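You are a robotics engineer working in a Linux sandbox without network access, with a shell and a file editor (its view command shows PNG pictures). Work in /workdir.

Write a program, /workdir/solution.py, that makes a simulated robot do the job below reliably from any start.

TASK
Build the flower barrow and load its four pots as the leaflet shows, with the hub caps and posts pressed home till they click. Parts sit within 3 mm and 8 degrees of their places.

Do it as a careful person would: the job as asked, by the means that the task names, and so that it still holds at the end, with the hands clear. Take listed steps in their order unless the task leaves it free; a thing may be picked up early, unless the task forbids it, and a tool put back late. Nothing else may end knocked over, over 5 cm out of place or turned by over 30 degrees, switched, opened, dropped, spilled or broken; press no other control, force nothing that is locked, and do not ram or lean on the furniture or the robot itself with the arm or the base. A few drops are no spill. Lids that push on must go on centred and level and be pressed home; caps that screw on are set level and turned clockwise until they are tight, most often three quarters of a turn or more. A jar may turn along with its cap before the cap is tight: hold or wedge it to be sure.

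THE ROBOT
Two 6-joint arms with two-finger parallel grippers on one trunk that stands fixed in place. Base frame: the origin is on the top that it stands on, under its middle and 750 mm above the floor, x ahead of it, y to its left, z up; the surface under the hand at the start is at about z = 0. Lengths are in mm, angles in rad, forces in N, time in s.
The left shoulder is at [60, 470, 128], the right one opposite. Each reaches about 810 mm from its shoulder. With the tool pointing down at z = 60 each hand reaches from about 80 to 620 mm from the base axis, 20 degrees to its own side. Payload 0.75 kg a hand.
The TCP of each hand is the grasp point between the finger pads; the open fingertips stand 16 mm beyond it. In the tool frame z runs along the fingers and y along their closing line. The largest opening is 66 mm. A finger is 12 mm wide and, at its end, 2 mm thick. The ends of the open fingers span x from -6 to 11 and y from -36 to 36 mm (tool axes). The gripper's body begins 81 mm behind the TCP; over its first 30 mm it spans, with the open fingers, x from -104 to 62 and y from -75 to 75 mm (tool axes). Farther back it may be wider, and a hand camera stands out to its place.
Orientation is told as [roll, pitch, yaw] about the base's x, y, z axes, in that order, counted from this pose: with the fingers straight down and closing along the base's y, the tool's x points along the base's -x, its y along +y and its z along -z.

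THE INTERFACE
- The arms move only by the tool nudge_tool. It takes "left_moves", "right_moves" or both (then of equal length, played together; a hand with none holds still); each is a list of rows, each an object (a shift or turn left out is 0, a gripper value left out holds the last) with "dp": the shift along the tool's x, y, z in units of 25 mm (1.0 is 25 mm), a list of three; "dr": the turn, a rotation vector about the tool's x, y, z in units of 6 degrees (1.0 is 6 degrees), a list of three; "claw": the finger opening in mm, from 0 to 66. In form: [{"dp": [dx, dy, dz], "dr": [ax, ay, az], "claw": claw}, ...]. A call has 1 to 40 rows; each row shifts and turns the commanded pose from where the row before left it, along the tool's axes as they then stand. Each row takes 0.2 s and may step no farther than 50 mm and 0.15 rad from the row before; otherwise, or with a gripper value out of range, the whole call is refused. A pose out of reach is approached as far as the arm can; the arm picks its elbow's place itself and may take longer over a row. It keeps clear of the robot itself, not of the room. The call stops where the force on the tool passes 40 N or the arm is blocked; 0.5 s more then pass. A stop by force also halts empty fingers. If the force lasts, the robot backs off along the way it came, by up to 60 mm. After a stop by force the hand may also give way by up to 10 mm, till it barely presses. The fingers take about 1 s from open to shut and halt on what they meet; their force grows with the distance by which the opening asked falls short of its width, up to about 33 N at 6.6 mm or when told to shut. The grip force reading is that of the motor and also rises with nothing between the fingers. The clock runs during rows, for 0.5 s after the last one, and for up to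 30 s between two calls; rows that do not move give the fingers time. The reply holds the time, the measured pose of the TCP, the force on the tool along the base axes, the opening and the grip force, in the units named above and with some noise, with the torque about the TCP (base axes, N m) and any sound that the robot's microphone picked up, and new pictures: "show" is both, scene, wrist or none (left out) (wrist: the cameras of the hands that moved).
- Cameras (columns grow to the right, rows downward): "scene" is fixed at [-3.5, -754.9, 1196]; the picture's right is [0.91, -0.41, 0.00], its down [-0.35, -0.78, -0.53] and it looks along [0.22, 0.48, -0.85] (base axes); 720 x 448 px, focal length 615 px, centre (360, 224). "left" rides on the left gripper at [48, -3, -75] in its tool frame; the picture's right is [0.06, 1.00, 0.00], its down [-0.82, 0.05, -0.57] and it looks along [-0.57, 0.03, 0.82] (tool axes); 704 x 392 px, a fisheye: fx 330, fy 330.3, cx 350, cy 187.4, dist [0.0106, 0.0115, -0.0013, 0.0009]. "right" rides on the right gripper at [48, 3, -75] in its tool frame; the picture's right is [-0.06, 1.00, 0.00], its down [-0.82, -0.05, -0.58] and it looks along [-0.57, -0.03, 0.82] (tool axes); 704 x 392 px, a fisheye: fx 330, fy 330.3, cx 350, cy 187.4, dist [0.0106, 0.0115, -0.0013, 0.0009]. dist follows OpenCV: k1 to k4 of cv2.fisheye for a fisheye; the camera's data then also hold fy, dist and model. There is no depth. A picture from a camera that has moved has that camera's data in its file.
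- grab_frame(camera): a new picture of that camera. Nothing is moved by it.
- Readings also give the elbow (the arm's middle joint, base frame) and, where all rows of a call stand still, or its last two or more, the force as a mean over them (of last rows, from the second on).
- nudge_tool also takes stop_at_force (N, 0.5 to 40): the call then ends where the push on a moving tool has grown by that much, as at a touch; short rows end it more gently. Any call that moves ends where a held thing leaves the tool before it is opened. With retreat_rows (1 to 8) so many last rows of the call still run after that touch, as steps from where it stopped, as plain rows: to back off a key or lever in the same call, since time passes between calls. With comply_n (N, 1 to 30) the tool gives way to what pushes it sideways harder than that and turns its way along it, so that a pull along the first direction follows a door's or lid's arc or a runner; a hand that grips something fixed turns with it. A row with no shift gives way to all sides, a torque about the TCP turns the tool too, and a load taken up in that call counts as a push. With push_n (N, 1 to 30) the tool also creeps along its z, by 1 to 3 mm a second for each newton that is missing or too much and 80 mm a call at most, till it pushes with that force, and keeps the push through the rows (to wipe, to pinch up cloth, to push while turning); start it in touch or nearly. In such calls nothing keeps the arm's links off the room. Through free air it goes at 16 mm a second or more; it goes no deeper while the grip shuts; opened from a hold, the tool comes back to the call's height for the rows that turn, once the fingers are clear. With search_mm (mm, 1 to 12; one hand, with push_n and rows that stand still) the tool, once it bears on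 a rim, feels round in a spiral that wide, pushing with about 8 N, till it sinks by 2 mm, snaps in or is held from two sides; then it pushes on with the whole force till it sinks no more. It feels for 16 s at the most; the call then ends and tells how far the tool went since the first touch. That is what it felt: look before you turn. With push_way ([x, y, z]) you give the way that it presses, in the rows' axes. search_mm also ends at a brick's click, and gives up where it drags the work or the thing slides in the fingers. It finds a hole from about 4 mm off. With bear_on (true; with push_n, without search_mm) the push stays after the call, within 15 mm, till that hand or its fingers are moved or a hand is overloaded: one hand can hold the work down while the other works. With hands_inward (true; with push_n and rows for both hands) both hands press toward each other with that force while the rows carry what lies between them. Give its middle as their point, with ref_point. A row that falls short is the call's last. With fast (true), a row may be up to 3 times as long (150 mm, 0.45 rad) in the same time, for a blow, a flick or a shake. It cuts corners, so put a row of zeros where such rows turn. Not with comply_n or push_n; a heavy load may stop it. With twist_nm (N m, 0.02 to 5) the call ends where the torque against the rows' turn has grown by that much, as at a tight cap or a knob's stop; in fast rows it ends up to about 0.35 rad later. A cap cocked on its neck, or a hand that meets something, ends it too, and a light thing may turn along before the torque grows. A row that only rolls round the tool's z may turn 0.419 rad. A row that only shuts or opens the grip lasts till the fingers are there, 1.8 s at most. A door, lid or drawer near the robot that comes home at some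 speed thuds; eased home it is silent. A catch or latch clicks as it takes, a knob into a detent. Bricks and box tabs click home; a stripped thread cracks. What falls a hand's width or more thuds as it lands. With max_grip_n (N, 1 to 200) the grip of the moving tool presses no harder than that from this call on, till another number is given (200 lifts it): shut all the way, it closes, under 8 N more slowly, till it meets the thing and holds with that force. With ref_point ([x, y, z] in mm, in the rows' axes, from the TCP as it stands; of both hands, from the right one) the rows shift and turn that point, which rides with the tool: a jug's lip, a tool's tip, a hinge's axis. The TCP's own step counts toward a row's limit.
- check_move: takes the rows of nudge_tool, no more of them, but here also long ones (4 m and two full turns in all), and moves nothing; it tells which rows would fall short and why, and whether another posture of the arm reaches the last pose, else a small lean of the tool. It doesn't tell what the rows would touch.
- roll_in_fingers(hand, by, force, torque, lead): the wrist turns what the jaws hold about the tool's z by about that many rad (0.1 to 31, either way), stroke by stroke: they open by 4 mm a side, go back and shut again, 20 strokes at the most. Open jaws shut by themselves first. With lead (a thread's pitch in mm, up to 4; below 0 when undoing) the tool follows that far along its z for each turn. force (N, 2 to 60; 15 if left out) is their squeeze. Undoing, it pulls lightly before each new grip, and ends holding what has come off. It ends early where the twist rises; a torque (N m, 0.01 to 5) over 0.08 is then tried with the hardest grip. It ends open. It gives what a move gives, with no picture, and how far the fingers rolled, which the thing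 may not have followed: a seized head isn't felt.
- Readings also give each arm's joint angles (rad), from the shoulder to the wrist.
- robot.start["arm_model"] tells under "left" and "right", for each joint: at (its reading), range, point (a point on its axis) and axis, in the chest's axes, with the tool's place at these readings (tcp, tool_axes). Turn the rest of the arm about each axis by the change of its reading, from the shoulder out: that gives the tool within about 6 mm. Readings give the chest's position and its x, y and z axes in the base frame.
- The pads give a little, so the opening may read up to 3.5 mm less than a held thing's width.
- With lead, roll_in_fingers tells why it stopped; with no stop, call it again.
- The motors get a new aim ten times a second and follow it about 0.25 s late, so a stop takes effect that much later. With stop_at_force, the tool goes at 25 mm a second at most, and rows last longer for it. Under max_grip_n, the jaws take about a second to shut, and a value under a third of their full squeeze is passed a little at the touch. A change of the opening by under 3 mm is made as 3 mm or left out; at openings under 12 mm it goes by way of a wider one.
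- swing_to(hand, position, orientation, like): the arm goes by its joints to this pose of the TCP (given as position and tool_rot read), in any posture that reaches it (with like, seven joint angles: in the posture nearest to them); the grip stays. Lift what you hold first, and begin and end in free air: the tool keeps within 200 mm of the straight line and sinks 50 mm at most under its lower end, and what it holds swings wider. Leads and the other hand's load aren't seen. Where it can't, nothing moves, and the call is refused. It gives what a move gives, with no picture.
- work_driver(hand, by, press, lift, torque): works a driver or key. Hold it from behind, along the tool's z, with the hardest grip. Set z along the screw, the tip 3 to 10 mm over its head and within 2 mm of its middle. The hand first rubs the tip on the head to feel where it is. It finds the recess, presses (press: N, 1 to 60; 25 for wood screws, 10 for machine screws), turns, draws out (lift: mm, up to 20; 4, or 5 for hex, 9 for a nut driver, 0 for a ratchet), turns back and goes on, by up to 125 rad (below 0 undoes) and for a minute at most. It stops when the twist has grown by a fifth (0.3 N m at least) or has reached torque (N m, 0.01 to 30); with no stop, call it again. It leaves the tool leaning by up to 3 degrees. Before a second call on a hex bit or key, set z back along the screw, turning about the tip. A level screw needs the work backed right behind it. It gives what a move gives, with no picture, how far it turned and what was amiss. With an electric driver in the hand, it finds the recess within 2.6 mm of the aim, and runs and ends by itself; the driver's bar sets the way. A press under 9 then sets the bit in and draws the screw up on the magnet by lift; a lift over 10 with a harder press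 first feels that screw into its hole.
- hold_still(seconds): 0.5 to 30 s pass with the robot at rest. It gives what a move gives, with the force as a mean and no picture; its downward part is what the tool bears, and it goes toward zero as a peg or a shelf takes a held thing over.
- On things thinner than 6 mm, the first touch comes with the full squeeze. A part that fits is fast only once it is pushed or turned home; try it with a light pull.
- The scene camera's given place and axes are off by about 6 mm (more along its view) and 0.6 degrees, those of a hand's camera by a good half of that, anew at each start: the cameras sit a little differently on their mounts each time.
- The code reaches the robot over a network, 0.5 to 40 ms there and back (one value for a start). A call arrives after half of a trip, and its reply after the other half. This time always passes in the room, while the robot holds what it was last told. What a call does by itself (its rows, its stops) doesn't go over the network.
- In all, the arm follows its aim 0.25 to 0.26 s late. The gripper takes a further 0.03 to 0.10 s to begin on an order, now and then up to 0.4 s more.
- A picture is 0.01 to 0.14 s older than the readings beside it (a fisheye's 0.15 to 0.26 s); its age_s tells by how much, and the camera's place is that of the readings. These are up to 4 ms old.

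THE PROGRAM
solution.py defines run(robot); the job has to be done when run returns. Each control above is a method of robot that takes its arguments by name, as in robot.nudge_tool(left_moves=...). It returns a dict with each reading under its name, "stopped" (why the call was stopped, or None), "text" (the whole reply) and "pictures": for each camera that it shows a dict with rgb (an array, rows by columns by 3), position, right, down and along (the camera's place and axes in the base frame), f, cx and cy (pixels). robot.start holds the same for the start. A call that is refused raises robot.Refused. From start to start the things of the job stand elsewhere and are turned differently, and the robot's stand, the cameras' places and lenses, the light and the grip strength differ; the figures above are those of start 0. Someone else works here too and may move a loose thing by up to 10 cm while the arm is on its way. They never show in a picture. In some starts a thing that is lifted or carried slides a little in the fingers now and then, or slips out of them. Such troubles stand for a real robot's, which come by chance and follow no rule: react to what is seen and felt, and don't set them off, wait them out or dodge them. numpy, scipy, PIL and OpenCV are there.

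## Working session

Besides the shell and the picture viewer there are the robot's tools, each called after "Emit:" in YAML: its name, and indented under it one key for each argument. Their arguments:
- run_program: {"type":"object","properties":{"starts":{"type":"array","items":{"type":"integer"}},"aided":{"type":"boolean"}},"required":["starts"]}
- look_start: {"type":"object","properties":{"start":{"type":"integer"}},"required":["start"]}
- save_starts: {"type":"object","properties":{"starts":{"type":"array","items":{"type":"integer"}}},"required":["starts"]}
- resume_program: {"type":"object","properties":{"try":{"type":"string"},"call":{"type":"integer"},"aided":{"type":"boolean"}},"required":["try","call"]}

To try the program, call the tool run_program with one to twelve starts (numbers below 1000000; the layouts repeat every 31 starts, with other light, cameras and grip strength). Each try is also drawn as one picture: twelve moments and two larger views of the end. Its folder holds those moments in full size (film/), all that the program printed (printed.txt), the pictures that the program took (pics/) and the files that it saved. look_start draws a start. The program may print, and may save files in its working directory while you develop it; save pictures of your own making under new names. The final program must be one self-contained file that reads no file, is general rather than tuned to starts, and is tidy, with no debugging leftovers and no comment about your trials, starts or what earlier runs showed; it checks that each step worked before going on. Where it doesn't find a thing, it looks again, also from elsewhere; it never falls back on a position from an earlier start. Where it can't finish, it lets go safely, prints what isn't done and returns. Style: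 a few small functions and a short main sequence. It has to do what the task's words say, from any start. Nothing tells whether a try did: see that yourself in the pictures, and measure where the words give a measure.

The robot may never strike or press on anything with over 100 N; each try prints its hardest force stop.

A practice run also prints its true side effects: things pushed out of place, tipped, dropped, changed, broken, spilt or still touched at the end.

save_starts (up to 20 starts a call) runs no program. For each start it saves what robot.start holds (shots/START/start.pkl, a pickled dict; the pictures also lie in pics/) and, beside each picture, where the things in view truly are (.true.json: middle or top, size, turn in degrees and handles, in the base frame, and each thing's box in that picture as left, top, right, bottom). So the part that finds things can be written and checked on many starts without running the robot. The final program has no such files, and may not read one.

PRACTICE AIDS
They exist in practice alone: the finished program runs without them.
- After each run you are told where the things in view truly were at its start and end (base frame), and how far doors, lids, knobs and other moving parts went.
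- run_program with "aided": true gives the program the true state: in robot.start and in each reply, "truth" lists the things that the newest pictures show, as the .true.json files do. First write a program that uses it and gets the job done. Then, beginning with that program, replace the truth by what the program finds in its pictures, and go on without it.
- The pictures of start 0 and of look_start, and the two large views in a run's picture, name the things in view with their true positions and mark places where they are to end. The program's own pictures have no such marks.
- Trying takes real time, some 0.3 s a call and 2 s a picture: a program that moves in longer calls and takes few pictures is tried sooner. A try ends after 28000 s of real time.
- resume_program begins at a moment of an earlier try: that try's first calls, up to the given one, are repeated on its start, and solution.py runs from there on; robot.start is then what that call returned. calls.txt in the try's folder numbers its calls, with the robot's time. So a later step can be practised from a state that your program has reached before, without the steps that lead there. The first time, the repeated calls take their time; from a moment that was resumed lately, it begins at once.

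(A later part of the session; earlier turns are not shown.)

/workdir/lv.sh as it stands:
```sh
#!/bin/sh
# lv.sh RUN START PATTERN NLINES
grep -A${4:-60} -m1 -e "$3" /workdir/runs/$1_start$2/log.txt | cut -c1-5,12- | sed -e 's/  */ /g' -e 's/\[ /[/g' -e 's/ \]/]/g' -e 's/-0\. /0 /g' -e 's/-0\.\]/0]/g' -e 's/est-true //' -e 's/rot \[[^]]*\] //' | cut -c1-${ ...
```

```bash
cd /workdir && head -120 runs/012_start31/log.txt | grep -v -e " move " -e LOOK | cut -c1-170; ./lv.sh 012 31 "JOB wheel 1" 110 170 | grep -v "^ *[0-9]* look$"
```

```text
   2    3.7 calibrate_mount left
   3    4.6   mount [ 3.   0.7 -0.5 -0.1  0.1 -0.2]
   5    8.6 calibrate_mount right
   6    9.5   mount [ 2.9 -1.3  2.4 -0.1 -0.2  0.4]
   6    9.5 survey body
   8   14.7   find body
   8   14.7     detect body q 0.86 [284.4   9.8  -1.3] on   [est-true [-0.4 -3.4 -1.6] yaw 1.1 tilt 0.9/0]
   8   14.7     -> found [284.4   9.8  -1.3]  [est-true [-0.4 -3.4 -1.6] yaw 1.1 tilt 0.9/0]
   8   14.7 calibrate_joints
  11   27.3   search body q 0.83 n 473 moved [17.8 -2.1 -9.9 -1.1 -3.5 -1. ]  [est-true [ 9.   9.4 -8.7] yaw 0.1 tilt 3.6/0]
  11   27.3   solve_offsets
  11   27.3     misfit 1.6 [-0.  -4.8 -2.5 63.5  1.1  5. ] [ 0. -0. -0.  0. -0. -0.]  [est-true [-10.1  -5.5   0. ] yaw -0.3 tilt 0.0/0]
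  14   38.4   search body q 0.77 n 402 moved [ 1.1  1.4  0.6  0.3 -0.5 -0.5]  [est-true [-10.6  -4.2   0.7] yaw -0.8 tilt 0.5/0]
  14   38.4   solve_offsets
  14   38.4     misfit 1.7 [ -0.   -5.2   0.1  69.3   7.9 -30.4] [ 0. -0.  0. -0. -0. -0.]  [est-true [-11.8  -3.4   0. ] yaw -2.7 tilt 0.0/0]
  17   53.6   search body q 0.88 n 423 moved [ 3.9 -1.9 -3.   0.4 -0.8  1.1]  [est-true [-8.5 -1.3 -2.7] yaw -1.6 tilt 0.9/0]
  17   53.6   solve_offsets
  17   53.6     misfit 1.6 [ 0.  -6.6  1.  63.  -6.7 -9.5] [ 0.  0.  0.  0. -0. -0.]  [est-true [-7.7 -6.7  0. ] yaw -1.1 tilt 0.0/0]
  20   64.9   search body q 0.83 n 416 moved [-0.7  0.7 -0.2  0.1  0.2 -0.1]  [est-true [-8.6 -6.9 -0.3] yaw -1.2 tilt 0.2/0]
  20   64.9   solve_offsets
  20   64.9     misfit 1.6 [  0.   -6.4   0.9  63.5  -7.8 -12.2] [ 0.  0.  0.  0. -0.  0.]  [est-true [-7.8 -7.2  0. ] yaw -1.2 tilt 0.0/0]
  22   73.9   search body q 0.95 n 504 moved [ 1.5 -0.3 -0.9  0.3 -0.   0.1]  [est-true [-6.7 -6.1 -0.9] yaw -1.1 tilt 0.3/0]
  22   73.9   solve_offsets
  22   73.9     misfit 1.9 [  0.   -5.7  -0.1  62.8  -9.3 -13.9] [-0.  0. -0. -0.  0. -0.]  [est-true [-6.9 -7.7  0. ] yaw -1.3 tilt 0.0/0]
  24   77.8   search body q 0.91 n 393 moved [ 0.9 -0.  -0.6 -0.1 -0.3 -0. ]  [est-true [-6.6 -7.  -0.5] yaw -1.3 tilt 0.3/0]
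  24   77.8   solve_offsets
  24   77.8     misfit 1.8 [  0.   -4.5  -2.   64.4  -7.9 -15.6] [-0. -0. -0. -0. -0.  0.]  [est-true [-7.2 -7.9  0. ] yaw -1.4 tilt 0.0/0]
  28   93.8   search body q 0.90 n 355 moved [ 5.1 -6.7 -1.5 -0.9  0.9  2.3]  [est-true [ 0.3 -6.  -1.9] yaw 0.9 tilt 1.3/0]
  28   93.8   solve_offsets
  28   93.8     misfit 1.8 [-25.1  -4.7  -1.7  64.3  -7.9 -15.4] [-11.9  -2.3  -1.   11.2 -11.6   8.8]  [est-true [ 4.  -1.9  0. ] yaw 0.1 tilt 0.0/0]
  30  101.6   search body q 0.92 n 513 moved [ 2.   1.3  1.1 -0.1 -0.1 -0.3]  [est-true [3.9 0.4 1.2] yaw -0.2 tilt 0.1/0]
  30  101.6   solve_offsets
  30  101.6     misfit 1.9 [-25.   -5.6  -0.8  63.8  -7.6 -17.3] [-10.1  -5.5   5.1   8.3 -15.5  11.7]  [est-true [ 3.9 -1.5  0. ] yaw -0.1 tilt 0.0/0]
  32  106.5   search body q 0.90 n 401 moved [-0.9 -1.5 -1.2 -0.3  0.3 -0.5]  [est-true [ 4.9 -2.9 -1.3] yaw -0.5 tilt 0.4/0]
  32  106.5   solve_offsets
  32  106.5     misfit 1.9 [-26.3  -6.3  -0.1  63.5  -7.4 -18.8] [ -6.8  -4.4   3.3   4.2 -17.3  13.9]  [est-true [ 4.6 -0.8  0. ] yaw -0.1 tilt 0.0/0]
  34  112.1   search body q 0.85 n 395 moved [-2.2  1.2  0.4 -0.3  0.6 -0.1]  [est-true [ 2.5 -1.8  0.1] yaw -0.2 tilt 0.7/0]
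  34  112.1   solve_offsets
  34  112.1     misfit 2.2 [-25.   -6.5   0.2  63.3  -7.3 -19.3] [ -6.5  -6.1   6.4   4.3 -19.7  15.7]  [est-true [ 4. -1.  0.] yaw -0.2 tilt 0.0/0]
  36  116.4   search body q 0.96 n 445 moved [-0.5  1.3 -0.4  0.1  0.2 -0. ]  [est-true [ 2.7 -0.7 -0.5] yaw -0.2 tilt 0.2/0]
  36  116.4   solve_offsets
  36  116.4     misfit 2.0 [-24.9  -6.6   0.2  63.3  -7.3 -19.4] [ -6.4  -5.8   5.7   3.6 -19.6  15.9]  [est-true [ 4. -1.  0.] yaw -0.2 tilt 0.0/0]
  38  121.4   search body q 0.92 n 451 moved [ 0.1 -0.5  0.5 -0.7  0.   0.1]  [est-true [ 4.1 -0.9  0.5] yaw -0.1 tilt 0.7/0]
  38  121.4   solve_offsets
  38  121.4     misfit 2.0 [-25.2  -6.5   0.2  63.3  -7.3 -19.3] [ -6.5  -5.6   5.9   3.8 -20.   15.9]  [est-true [ 4.1 -0.9  0. ] yaw -0.2 tilt 0.0/0]
  39  127.4 survey body,block,awning,leaflet,white pot,blue pot,yellow pot,purple pot,cap 1,cap 2 5
  49  152.8   find body
  49  152.8     detect body q 0.97 [287.2  13.2  -0.7] on   [est-true [ 2.7 -0.6 -0.7] yaw -0.2 tilt 0.2/0]
  49  152.8     -> found [287.2  13.2  -0.7]  [est-true [ 2.7 -0.6 -0.7] yaw -0.2 tilt 0.2/0]
  49  152.8   find block
  49  152.8     detect block q 0.92 [253.9 301.5   1. ] on   [est-true [ 1.8 -0.5  1. ] yaw 0.1 tilt 0.2/0]
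  49  152.8     -> found [253.9 301.5   1. ] 
  49  152.8   find awning
  49  152.8     detect awning q 0.93 [ 450.  -296.2    0.4] on   [est-true [ 3.9 -1.2 -0.1] yaw 0.1 tilt 0.2/0]
  49  152.8     -> found [ 450.  -296.2    0.4]  [est-true [ 3.9 -1.2 -0.1] yaw 0.1 tilt 0.2/0]
  49  152.8   find leaflet
  49  152.8     -> found [528.8 -19.    0. ]  [est-true [ 6.1 -9.2 -1. ] yaw 3.0 tilt 0.0/0]
  49  152.8   find white pot
  49  152.8     detect white pot q 0.47 [ 250.1 -441.6   11.9] on   [est-true [-325.2 -120.2   -5. ] yaw 83.5 tilt 71.0/0]
  49  152.8     look_at white pot
  51  163.8     detect white pot q 0.41 [ 350.3 -350.1   11.8] on   [est-true [-183.4  -48.1   -5.1] yaw 54.5 tilt 71.1/0]
  51  163.8     -> LOST [ 350.3 -350.1   11.8]  [est-true [-183.4  -48.1   -5.1] yaw 54.5 tilt 71.1/0]
  51  163.8   find blue pot
  51  163.8     detect blue pot q 0.75 [ 262.9 -207.1    0.1] on   [est-true [ 3.9 -0.1  0.1] yaw -0.6 tilt 0.1/0]
  51  163.8     -> found [ 262.9 -207.1    0.1]  [est-true [ 3.9 -0.1  0.1] yaw -0.6 tilt 0.1/0]
  51  163.8   find yellow pot
  51  163.8     detect yellow pot q 0.67 [ 340.9 -190.9   -2.3] on   [est-true [ 4.8 -1.1 -2.3] yaw -17.9 tilt 0.3/0]
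  51  163.8     look_at yellow pot
  53  172.2     detect yellow pot q 0.71 [ 341.8 -190.5   -1.5] on   [est-true [ 5.5 -0.6 -1.5] yaw -72.1 tilt 0.6/0]
  53  172.2     -> found [ 341.8 -190.5   -1.5]  [est-true [ 5.5 -0.6 -1.5] yaw -72.1 tilt 0.6/0]
  53  172.2   find purple pot
  53  172.2     detect purple pot q 0.62 [ 207.8 -443.     0.6] on   [est-true [ 3.5 -2.3  0.6] yaw 34.3 tilt 0.9/0]
  53  172.2     look_at purple pot
 76 === JOB wheel 1 real 1347s cpu 128s
 76 do_job wheel 1
 76 take_hold left wheel 1 [3.5 -31. 0.] 8
 77 claw l 66 -> 65.8 F [0.8 -2.3 -0.8]
 78 move l 10 to [335.6 284.2 122.] err [-1.8 0.7 2.9] F [3. -2.9 0.3] w 65.8 
 79 LOOK #28 left
 79 search block q 0.86 n 49 moved [0.9 0.7 0.2 0 0.1 -0.1] [[2.7 -1.3 0.2] yaw 0.0 tilt 0.1/0]
 79 search wheel 1 q 0.86 n 70 moved [0. -0.2 -0.2 0.1 0. 0] [[2.8 -1.6 0.3] yaw -0.0 tilt 89.9/90]
 80 claw l 22 -> 21.6 F [0.8 -1.1 -1.]
 81 move l 5 to [338.7 267.3 79.8] err [1.9 -0.9 4.5] F [0. -0.3 1.7] w 21.6 
 82 move l 1 to [338.7 267.3 79.8] err [1.3 -0.8 1.1] F [0.4 -0.4 2.5] w 21.6 
 83 move l 2 to [338.7 267.4 57.3] err [-0.4 0. 0.3] F [1.1 -0.7 1.1] w 21.6 
 84 claw l 0 -> 7.3 F [0.1 0.4 4.6]
 85 move l 4 to [337.8 267.4 70.8] err [0.4 0.3 -4.3] F [-0.1 0.7 -2.2] w 7.0 
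 86 move l 3 to [338.2 267.7 91.5] err [0.3 -0.3 -3.4] F [-0.1 0.3 -2.5] w 7.0 
 87 move l 9 to [246.5 420. 279.] err [-1.5 1.3 -0.3] F [0.4 -0.5 -1.5] w 7.0 
 87 steady right [114.2 0. 69.]
 88 move r 13 to [333.4 -69.6 132.8] err [-1.9 -0.7 -2.1] F [-3.4 -4.2 -0.4] w 66.0 
 89 LOOK #29 right
 89 search body q 0.81 n 162 moved [-1.7 1.2 1.1 0.2 0.4 -0.6] [[3.8 -0.2 1.] yaw -0.6 tilt 0.4/0]
 90 claw r 0 -> 0.0 F [-2.6 -4.3 -1.3]
 91 move r 6 to [322.8 -63.6 67.7] err [0.7 0.7 0] F [0.5 0.1 1.7] w 0.0 
 92 move r 6 to [322.8 -63.6 59.7] err [0.3 1.1 -0.7] F [-1.1 -2.7 6.3] w 0.0 push [2.5 4.3 -20.]
 92 insert
 92 approach
 93 move l 13 to [224.4 91.5 81.5] err [0.4 -0.3 -3.4] F [-2.1 3.8 -0.1] w 7.0 
 93 look 15
 94 LOOK #30 left
 94 sight_load wheel 1 q 0.88 n 78 moved [0.1 -0.5 0.3 0.7 -0.2 -0.1] [[4.7 -2.2 0.9] yaw -0.2 tilt 89.2/90]
 94 search body q 0.81 n 189 moved [2.2 -1.5 -0.5 0 -0.2 0.8] [[3.9 -2.1 -0.4] yaw 0.3 tilt 0.2/0]
 94 -> look True offsets [-0.4 -29.7 28.9]
 94 -> approach None offsets [-0.4 -29.7 28.9]
 94 peck
 95 move l 3 to [223.9 89. 48.2] err [0.2 -1.2 2.3] F [0.8 -1.3 0.6] w 7.0 
 96 move l 1 to [222.2 86. 48.2] err [-0.5 -1.5 1.4] F [-1.5 2.6 -0.2] w 7.0 
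 97 move l 1 to [220.7 83.4 48.2] err [0.2 0.3 0.3] F [-1.9 3.8 1.3] w 7.0 
 98 LOOK #31 left
 98 sight_load wheel 1 q 0.85 n 72 moved [0. 0. 0.1 0.3 -0.1 0] [[4.2 -1.6 0.5] yaw 0.3 tilt 89.7/89]
 98 search body q 0.79 n 150 moved [0.1 0 0.2 0. -0.1 0.] [[3.9 -2.2 -0.2] yaw 0.3 tilt 0.3/0]
 98 -> look True offsets [0.1 -0.2 20.8]
 99 move l 1 to [219.6 81.6 48.4] err [0.9 -0.6 0.4] F [-1.1 2.7 0.3] w 7.0 
 100 move l 1 to [219.6 81.6 48.4] err [-0.2 0.1 0.1] F [1.9 -4.1 0.9] w 7.0 
 101 move l 5 to [217.3 77.6 48.4] err [-2. -1.1 1.3] F [-0.5 1.1 -1.8] w 7.0 push [-2. -3.5 0.]
 101 offsets [-1.2 -1.3 11.9]
 102 LOOK #32 left
 102 sight_load wheel 1 q 0.81 n 71 moved [0 -0.1 0 -0.1 0 0.] [[4.3 -2.2 1.] yaw 0.1 tilt 90.5/88]
 102 search body q 0.81 n 133 moved [0.4 -1.9 0.4 0. 0 1.3] [[4.5 -2.6 0.2] yaw -0.4 tilt 0.4/0]
 102 -> look True offsets [0. -1.3 14.4]
 103 move l 1 to [215. 76. 50.] err [-0.4 0.3 0.4] F [-0.9 2.8 -1.8] w 7.0 
 104 move l 2 to [218.2 82.9 50.4] err [-1.2 0.1 -1.8] F [1.3 -3.8 0.] w 7.0 
 104 -> peck False offsets [-1.7 0.2 21.7]
 104 peck
 105 move l 1 to [220.9 86.9 48.4] err [-1.4 -0.2 0.2] F [1.2 -4.7 1.6] w 7.0 
 106 move l 1 to [219.2 83.9 48.4] err [0.2 0.9 0.1] F [-2.2 5.5 2.7] w 7.0 
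 107 move l 1 to [217.8 81.2 48.4] err [1.4 0.2 0.1] F [-1.6 5.3 3.2] w 7.0 
 108 LOOK #33 left
 108 sight_load wheel 1 q 0.83 n 72 moved [0 0. 0.2 0.4 0 0.] [[4.7 -1.8 0.6] yaw 0.5 tilt 89.3/89]
 108 search body q 0.84 n 170 moved [-0.2 -0.3 -0.1 0. 0 0.2] [[4.3 -2.6 0.1] yaw -0.1 tilt 0.4/0]
 108 -> look True offsets [1.8 0. 21.8]
 109 move l 1 to [216.1 79.2 48.3] err [0.7 0.3 0.1] F [2.1 -3.2 1.3] w 7.0 
 110 move l 5 to [214. 75.3 48.3] err [-3.8 -3.5 1.6] F [-1.9 2.6 -0.3] w 7.0 push [-1.9 -3.5 0]
 110 offsets [-1.7 -1.3 8.9]
 111 LOOK #34 left
 111 sight_load wheel 1 q 0.86 n 77 moved [0 0 0 0 0. 0.1] [[4.2 -1.8 0.2] yaw 0.8 tilt 90.8/88]
 111 search body q 0.14 n 23 moved [-0.5 -0.1 -0.6 0 0.1 0.3] [[4.8 0.6 -0.6] yaw -1.8 tilt 0.3/0]
 111 -> look False offsets [-1.8 -1.6 8.5]
 111 -> peck True offsets [-1.8 -1.6 8.5]
 111 -> insert None offsets [-1.8 -1.6 8.5]
 111 push_home 0
 112 move l 4 to [206.5 63.4 49.5] err [-4.2 -2.2 -0.4] F [-3.3 6.9 1.1] w 7.0 push [-1.9 -3.5 0]
 112 offsets [-3.7 -0.6 -3.9]
 113 LOOK #35 left
 113 sight_load wheel 1 q 0.82 n 72 moved [0 0 -0.1 -0.2 0.1 0.1] [[4.4 -2.2 0.2] yaw 0.3 tilt 90.3/89]
 113 search body q 0.16 n 36 moved [-0.8 0 -0.4 -0.3 0.2 -0.8] [[5.6 7.6 -0.4] yaw -6.9 tilt 0.3/0]
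 113 -> look False offsets [-3.8 -0.6 -4.4]
 114 move l 1 to [202.2 60.9 49.1] err [-0.6 -0.3 0.] F [0.6 0.1 -0.1] w 7.0 
 114 -> push_home None offsets [-4.1 -0.7 -5.]
 114 withdraw left 14.0
 115 claw l 14.0 -> 14.0 F [0.3 -2.2 -0.2]
 116 move l 5 to [201.5 60.8 74.] err [-1.1 -0.3 -3.4] F [0.5 -0.6 -2.1] w 14.0 
 117 move l 4 to [200.8 61. 110.7] err [-1.3 0.7 -3.2] F [0.4 -0.7 -1.3] w 14.0 
 118 move r 1 to [325.6 -62. 59.3] err [0.2 0.4 1.8] F [-1.8 -2. -0.4] w 0.0 
 118 withdraw right 0
 119 claw r 0 -> 0.0 F [-0.7 -2.3 -0.6]
 120 move r 5 to [328.9 -63.3 86.] err [-0.2 -0.1 -2.1] F [0.2 -0.4 -2.] w 0.0 
 121 move r 4 to [333.6 -66.6 123.] err [0.6 1. -1.] F [0.9 0.8 -2.3] w 0.0 
 122 move r 13 to [246.5 -420. 279.] err [1.6 0.1 1.] F [2.5 1.4 1.7] w 0.0 
 122 seated wheel 1 left
 123 LOOK #36 left
 123 search body q 0.15 n 50 moved [-0.3 -0.7 -1.3 -0.5 0 -0.4] [[5.7 6.9 -1.2] yaw -6.6 tilt 0.6/0]
 123 look_at wheel 1
 124 move l 8 to [234.4 96.9 90.5] err [-0.1 -0.2 -0.1] F [3.4 -2. -0.5] w 14.0 
 125 LOOK #37 left
 125 search body q 0.24 n 66 moved [0 -3.7 0.2 0.4 0.3 0.2] [[4.5 3.9 0.2] yaw -5.9 tilt 0.5/0]
 125 look_at wheel 1
 126 move l 4 to [210.2 126. 116.6] err [-0.7 -1. -0.5] F [2.1 -1.5 -0.8] w 14.0 
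 127 LOOK #38 left
 127 search body q 0.15 n 38 moved [0. -1.3 0.4 -0.1 -0.3 -1.1] [[5.3 5.9 0.6] yaw -7.3 tilt 0.7/0]
 127 -> seated False
 127 TROUBLE the wheel 1 isn't home
 127 recover wheel 1
 128 move l 1 to [209.3 125.1 116.1] err [0.2 -0.3 0.4] F [1.4 -0.2 -0.5] w 14.0 
 129 move l 3 to [209.3 125.1 161.1] err [1.3 -0.7 -0.7] F [1. -0.7 -2.3] w 14.0 
 131 claw l 66 -> 65.8 F [0.2 -0.4 1.4]
 133 claw r 66 -> 66.0 F [0.5 -0.9 1.6]
 134 move l 12 to [246.5 420. 279.] err [-1.5 1.3 1.8] F [0.1 -0.4 -1.4] w 65.8 
```

```bash
cd /workdir; ls; wc -l src/*.py dev/*.py; cat build.sh; cat solution.py; free -m; nproc
```

```text
build.sh
crop.py
dev
lg.py
lv.sh
mm.py
mont.py
pics
runs
sheet.py
shots
solution.py
src
src_v1
start0
sv.py
tab.py
v
    94 src/a_geometry.py
   209 src/b_shapes.py
   141 src/c_vision.py
   222 src/d_arm.py
   262 src/e_things.py
   138 src/fa_seeing.py
   176 src/fb_finding.py
   228 src/g_skills.py
   160 src/h_plans.py
   112 src/i_main.py
  1742 dev/barrow.py
  1382 dev/barrow_v1.py
    94 dev/base.py
    38 dev/col.py
    10 dev/d1.py
    10 dev/d2.py
    13 dev/d3.py
    14 dev/det.py
    16 dev/det2.py
    38 dev/dry.py
     5 dev/ed.py
     8 dev/leaf.py
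    16 dev/leaf2.py
    17 dev/leaf3.py
    18 dev/moves.py
    20 dev/one.py
    30 dev/pk.py
    14 dev/plot.py
    25 dev/refit.py
    11 dev/shapes.py
    12 dev/t1.py
    25 dev/t10.py
    26 dev/t11.py
    10 dev/t12.py
    13 dev/t13.py
    20 dev/t14.py
    26 dev/t2.py
    24 dev/t3.py
    31 dev/t4.py
    14 dev/t5.py
    43 dev/t6.py
    51 dev/t7.py
    16 dev/t8.py
    24 dev/t9.py
     9 dev/tint.py
   205 dev/vis.py
    29 dev/world.py
   152 dev/wrap.py
  5993 total
cd /workdir; cat src/[a-z]*_*.py > dev/barrow.py
import sys; sys.path.insert(0,'/workdir/dev')
import wrap, barrow as B
def run(robot): wrap.guarded(robot,B.run,2400,1000)
               total        used        free      shared  buff/cache   available
Mem:            3984         357        3182          13         672        3626
Swap:              0           0           0
2
```

```bash
cd /workdir; cat src/a_geometry.py src/b_shapes.py
```

```text
"""Builds the flower barrow and loads its pots.

Every part has a model of its edges. A hand's camera fits these models to find
the parts, to see how one lies in the fingers and to check that it is seated.
Lengths are in mm; poses are 4 x 4 matrices.
"""
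from copy import copy
from itertools import islice, product
from math import acos, atan2, cos, hypot, pi, radians, sin

import cv2
import numpy as np
from scipy.optimize import least_squares
from scipy.spatial import ConvexHull
from scipy.spatial.distance import cdist


class Trouble(Exception):
    """A step didn't work out, and may be tried again."""


def first(entry):
    return entry[0]


# ---------------------------------------------------------------- poses

def shift(x=0.0, y=0.0, z=0.0):
    return np.array([[1, 0, 0, x], [0, 1, 0, y], [0, 0, 1, z], [0, 0, 0, 1.0]])


def turn(axis, angle):
    pose, i, j = np.eye(4), *{"x": (1, 2), "y": (2, 0), "z": (0, 1)}[axis]
    pose[i, i] = pose[j, j] = cos(angle)
    pose[j, i], pose[i, j] = sin(angle), -sin(angle)
    return pose


def spin(axis, degrees):
    return turn(axis, radians(degrees))


def twist(six):
    """The pose of a shift and a rotation vector."""
    pose = shift(*six[:3])
    pose[:3, :3] = cv2.Rodrigues(np.array(six[3:], float))[0]
    return pose


def untwist(pose):
    rot = pose[:3, :3]
    axis = np.array([rot[2, 1] - rot[1, 2], rot[0, 2] - rot[2, 0], rot[1, 0] - rot[0, 1]]) / 2
    angle = atan2(norm(axis), (rot.trace() - 1) / 2)
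    vector = axis * angle / (norm(axis) + 1e-12) if angle < 3 else cv2.Rodrigues(rot)[0].ravel()
    return np.concatenate([pose[:3, 3], vector])


def inverse(pose):
    back = np.eye(4)
    back[:3, :3], back[:3, 3] = pose[:3, :3].T, -pose[:3, 3] @ pose[:3, :3]
    return back


def apply(pose, points):
    return np.asarray(points, float) @ pose[:3, :3].T + pose[:3, 3]


def norm(vectors):
    return np.linalg.norm(vectors, axis=-1)


def unit(vectors):
    return vectors / (norm(vectors)[..., None] + 1e-12)


def apart(one, other):
    return norm(one[:3, 3] - other[:3, 3])


def heading(pose):
    return atan2(pose[1, 0], pose[0, 0])


def level(pose, height=0.0):
    """The pose as it would be, standing upright at this height."""
    return shift(pose[0, 3], pose[1, 3], height) @ turn("z", heading(pose))


def circle(centre, axis, radius, count):
    u = unit(np.cross(axis, [1, 0, 0] if abs(axis[0]) < 0.9 else [0, 1, 0]))
    angles = np.arange(count)[:, None] * 2 * pi / count
    return centre + radius * (u * np.cos(angles) + np.cross(axis, u) * np.sin(angles))


# ---------------------------------------------------------------- shapes

PLAIN, WOOD, WHITE, GREY, TAN, PRINT, INK, PALE, GREEN, MOSS, PINK, BLUE, PURPLE, YELLOW, DARK = range(1, 16)
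X, Y, Z = np.eye(3)
SIDES = (1, -1)


class Shape:
    """Convex solids and the edges to be seen on them."""

    def __init__(self, step=3.0):
        self.step, self.tubes, self.colours = step, [], np.zeros(0, int)
        self.points, self.tangents = np.zeros((0, 3)), np.zeros((0, 3))
        self.planes, self.balls = np.zeros((0, 26, 4)), np.zeros((0, 4))

    def edge(self, points, tangents):
        self.points = np.vstack([self.points, points])
        self.tangents = np.vstack([self.tangents, np.broadcast_to(tangents, points.shape)])

    def dots(self, a, b, step=None):
        a, b = np.array(a, float), np.array(b, float)
        count = max(1, int(norm(b - a) / (step or self.step) + 0.37))
        return a + np.outer((np.arange(count) + 0.5) / count, b - a), np.tile(unit(b - a), (count, 1))

    def line(self, a, b, step=None):
        self.edge(*self.dots(a, b, step))

    def ring(self, centre, axis, radius):
        points = circle(centre, axis, radius, max(14, int(2 * pi * radius / self.step)))
        self.edge(points, unit(np.cross(axis, points - centre)))

    def solid(self, corners, colour=PLAIN):
        planes = np.unique(ConvexHull(corners).equations.round(3), axis=0)
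        centre = np.mean(corners, axis=0)
        self.planes = np.concatenate([self.planes, np.resize(planes, (1, 26, 4))])
        self.balls = np.vstack([self.balls, [*centre, norm(corners - centre).max()]])
        self.colours = np.append(self.colours, colour)

    def prism(self, face, depth, colour=PLAIN, edges=True):
        face = np.array(face, float)
        self.solid(np.vstack([face, face + depth]), colour)
        for i in range(len(face) * edges):
            self.line(face[i - 1], face[i])
            self.line(face[i - 1] + depth, face[i] + depth)
            self.line(face[i], face[i] + depth)

    def box(self, xs, ys, zs, colour=PLAIN, edges=True):
        face = [(xs[i], ys[j], zs[0]) for i, j in ((0, 0), (1, 0), (1, 1), (0, 1))]
        self.prism(face, (zs[1] - zs[0]) * Z, colour, edges)

    def tube(self, a, b, radii, colour=PLAIN, rims=(1, 1), sides=True):
        a, b, radii = np.array(a, float), np.array(b, float), np.resize(radii, 2)
        self.solid(np.vstack([circle(end, unit(b - a), r, 24) for end, r in zip((a, b), radii)]), colour)
        for end, radius, rim in zip((a, b), radii, rims):
            if rim:
                self.ring(end, unit(b - a), radius)
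        self.tubes += [(a, b, *radii)] * sides

    def include(self, other, pose=np.eye(4)):
        """Adds the solids of another shape, without its edges."""
        self.planes = np.concatenate([self.planes, other.planes @ inverse(pose)])
        self.balls = np.vstack([self.balls, np.c_[apply(pose, other.balls[:, :3]), other.balls[:, 3]]])
        self.colours = np.append(self.colours, other.colours)
        return self

    def outline(self, eye):
        """All edge points with their tangents, with the flanks of the tubes as seen from the eye."""
        edges = [(self.points, self.tangents)]
        for a, b, ra, rb in self.tubes:
            axis = unit(b - a)
            out = eye - a - (eye - a) @ axis * axis
            c = np.clip((ra + (rb - ra) * (eye - a) @ axis / norm(b - a)) / (norm(out) + 1e-9), -1, 1)
            for side in SIDES:
                flank = c * unit(out) + side * np.sqrt(1 - c * c) * np.cross(axis, unit(out))
                edges.append(self.dots(a + ra * flank, b + rb * flank, min(self.step, norm(b - a) / 9)))
        return np.vstack([e[0] for e in edges]), np.vstack([e[1] for e in edges])

    def cast(self, eye, rays, grow=0.0):
        """How far each ray goes till it meets a solid, and that solid's colour."""
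        centres = self.balls[:, :3] - eye
        near = (centres ** 2).sum(1) - (rays @ centres.T) ** 2 < (self.balls[:, 3] + 2 * abs(grow)) ** 2
        ray, solid = np.nonzero(near)
        slope = np.einsum("npk,nk->np", self.planes[solid, :, :3], rays[ray]) + 1e-12
        cuts = (grow - self.planes @ np.append(eye, 1))[solid] / slope
        enter, leave = np.where(slope < 0, cuts, 0).max(1), np.where(slope > 0, cuts, np.inf).min(1)
        hits = np.flatnonzero(enter < leave)
        hits = hits[np.argsort(-enter[hits])]
        depth, colour = np.full(len(rays), np.inf), np.zeros(len(rays), int)
        depth[ray[hits]], colour[ray[hits]] = enter[hits], self.colours[solid[hits]]
        return depth, colour


def body_shape():
    s = Shape(3)
    s.box((-120, 120), (-40, 40), (43, 54), GREEN)
    s.box((-64, -46), (-40, 40), (0, 43), GREEN)
    for k in SIDES:
        for x, y, radius in ((108, 0, 3.7), (65, 32, 2.8), (65, -32, 2.8), (25, 0, 15), (75, 0, 15)):
            s.ring((k * x, y, 53.8), Z, radius)
        s.tube((-55, 40 * k, 30), (-55, 52 * k, 30), 8, rims=(0, 1))
        s.tube((-55, 52 * k, 30), (-55, 68 * k, 30), 3, rims=(0, 1))
        s.tube((95, 30 * k, 0), (95, 30 * k, 43), 6, GREEN, rims=(1, 0))
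        s.tube((120, 28 * k, 48.5), (162, 28 * k, 48.5), 3.7, rims=(0, 1))
    return s


def block_shape():
    s = Shape(4)
    s.box((-85, 85), (-100, 100), (0, 20), TAN)
    return s


def wheel_shape():
    s = Shape(2.5)
    s.tube(-4 * Z, 4 * Z, 29, PINK)
    for k, radius in product(SIDES, (25.9, 23.6, 3.7)):
        s.ring(4 * k * Z, Z, radius)
    return s


def cap_shape():
    s = Shape(1.5)
    s.tube(0 * Z, 11.8 * Z, 9, BLUE)
    s.tube(11.8 * Z, 16 * Z, (9, 5), BLUE, rims=(0, 1))
    return s


def pot_shape(clay, flowers):
    s = Shape(2.5)
    s.tube(0 * Z, 26 * Z, (12.2, 18.6), clay, rims=(1, 0))
    s.tube(26 * Z, 35.2 * Z, (21, 21.5), clay)
    s.tube(35 * Z, 35.3 * Z, 19.6, MOSS, rims=(0, 1), sides=False)
    s.tube(36 * Z, 48 * Z, 16, rims=(0, 0), sides=False)
    s.tube(47 * Z, 48.5 * Z, 11, flowers, rims=(0, 0), sides=False)
    return s


def rail_shape():
    s = Shape(3)
    s.box((-85, 85), (-3, 3), (0, 5), WHITE)
    s.box((-85, 85), (-3, 3), (15.3, 18.4), WHITE)
    for x in (np.arange(14) - 6.5) * 12.46:
        corners = ((-4.1, 5), (4.1, 5), (4.1, 20.3), (0, 24.5), (-4.1, 20.3))
        s.prism([(x + dx, -2.5, z) for dx, z in corners], 5 * Y, WHITE)
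    for k in SIDES:
        s.tube((65 * k, 0, -8), (65 * k, 0, 0), 2.2, rims=(1, 0))
    return s


def post_shape():
    s = Shape(2.5)
    s.tube(0 * Z, 105 * Z, 6, TAN)
    s.tube(105 * Z, 116 * Z, 2.4, rims=(0, 0))
    s.tube(-8 * Z, 0 * Z, 3, rims=(0, 0))
    return s


def awning_shape():
    s = Shape(3)
    s.box((-122, 122), (-12, 12), (12, 23), WHITE)
    for k in SIDES:
        slope = [(0, y * k, z) for y, z in ((12, 21.9), (29.5, 12.2), (29.5, 9.2), (12, 18.9))]
        s.prism(slope - 122 * X, 244 * X, WHITE)
        s.box((-122, 122), sorted((27.5 * k, 29.5 * k)), (0, 11.2), edges=False)
        s.line((-122, 29.5 * k, 0), (122, 29.5 * k, 0))
        s.ring((108 * k, 0, 23), Z, 2.6)
        s.line((-10.3, 2.3 * k, 23), (10.3, 2.3 * k, 23), 1.5)
        s.line((10.3 * k, -2.3, 23), (10.3 * k, 2.3, 23), 1.5)
        for x in np.arange(-3, 4) * 32.55 - 8.15:
            s.prism(slope + x * X + 0.05 * Z, 16.3 * X, PINK, edges=False)
            s.line(slope[0] + x * X, slope[1] + x * X)
            s.line(slope[0] + (x + 16.3) * X, slope[1] + (x + 16.3) * X)
    return s


def sign_shape():
    s = Shape(2)
    s.box((-35, 35), (-2, 2), (0, 24), GREEN)
    s.box((-10, 10), (-2, 2), (-9, 0), GREEN)
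    return s


def leaflet_shape():
    s = Shape(8)
    s.prism([(0, -210, 0), (135, -210, 265), (193, -210, 0)], 420 * Y, PRINT, edges=False)
    return s


def finger_section(depth, opening, side):
    """The corners of a finger's cross-section at this tool z."""
    back = (15.5 - depth) / 50.5
    xs = max(-1.4 - 18.4 * back, -24), min(8.4 + 10 * back, 24)
    ys = -0.1 + 5.1 * back, min(2 + 22 * back, 33)
    return [(x, side * (opening / 2 + y), depth) for x in xs for y in ys]


def fingers_shape(opening):
    s = Shape(2)
    for side in SIDES:
        tip, middle = finger_section(15.5, opening, side), finger_section(-35, opening, side)
        root = [(x, side * (opening / 2 + y), -70) for x in (-32, 34) for y in (7, 45)]
        s.solid(np.array(tip + middle), DARK)
        s.solid(np.array(middle + root), DARK)
        s.line(tip[0], tip[2], 0.7)
        s.line(tip[0], middle[0])
        s.line(tip[3], middle[3])
    return s
```

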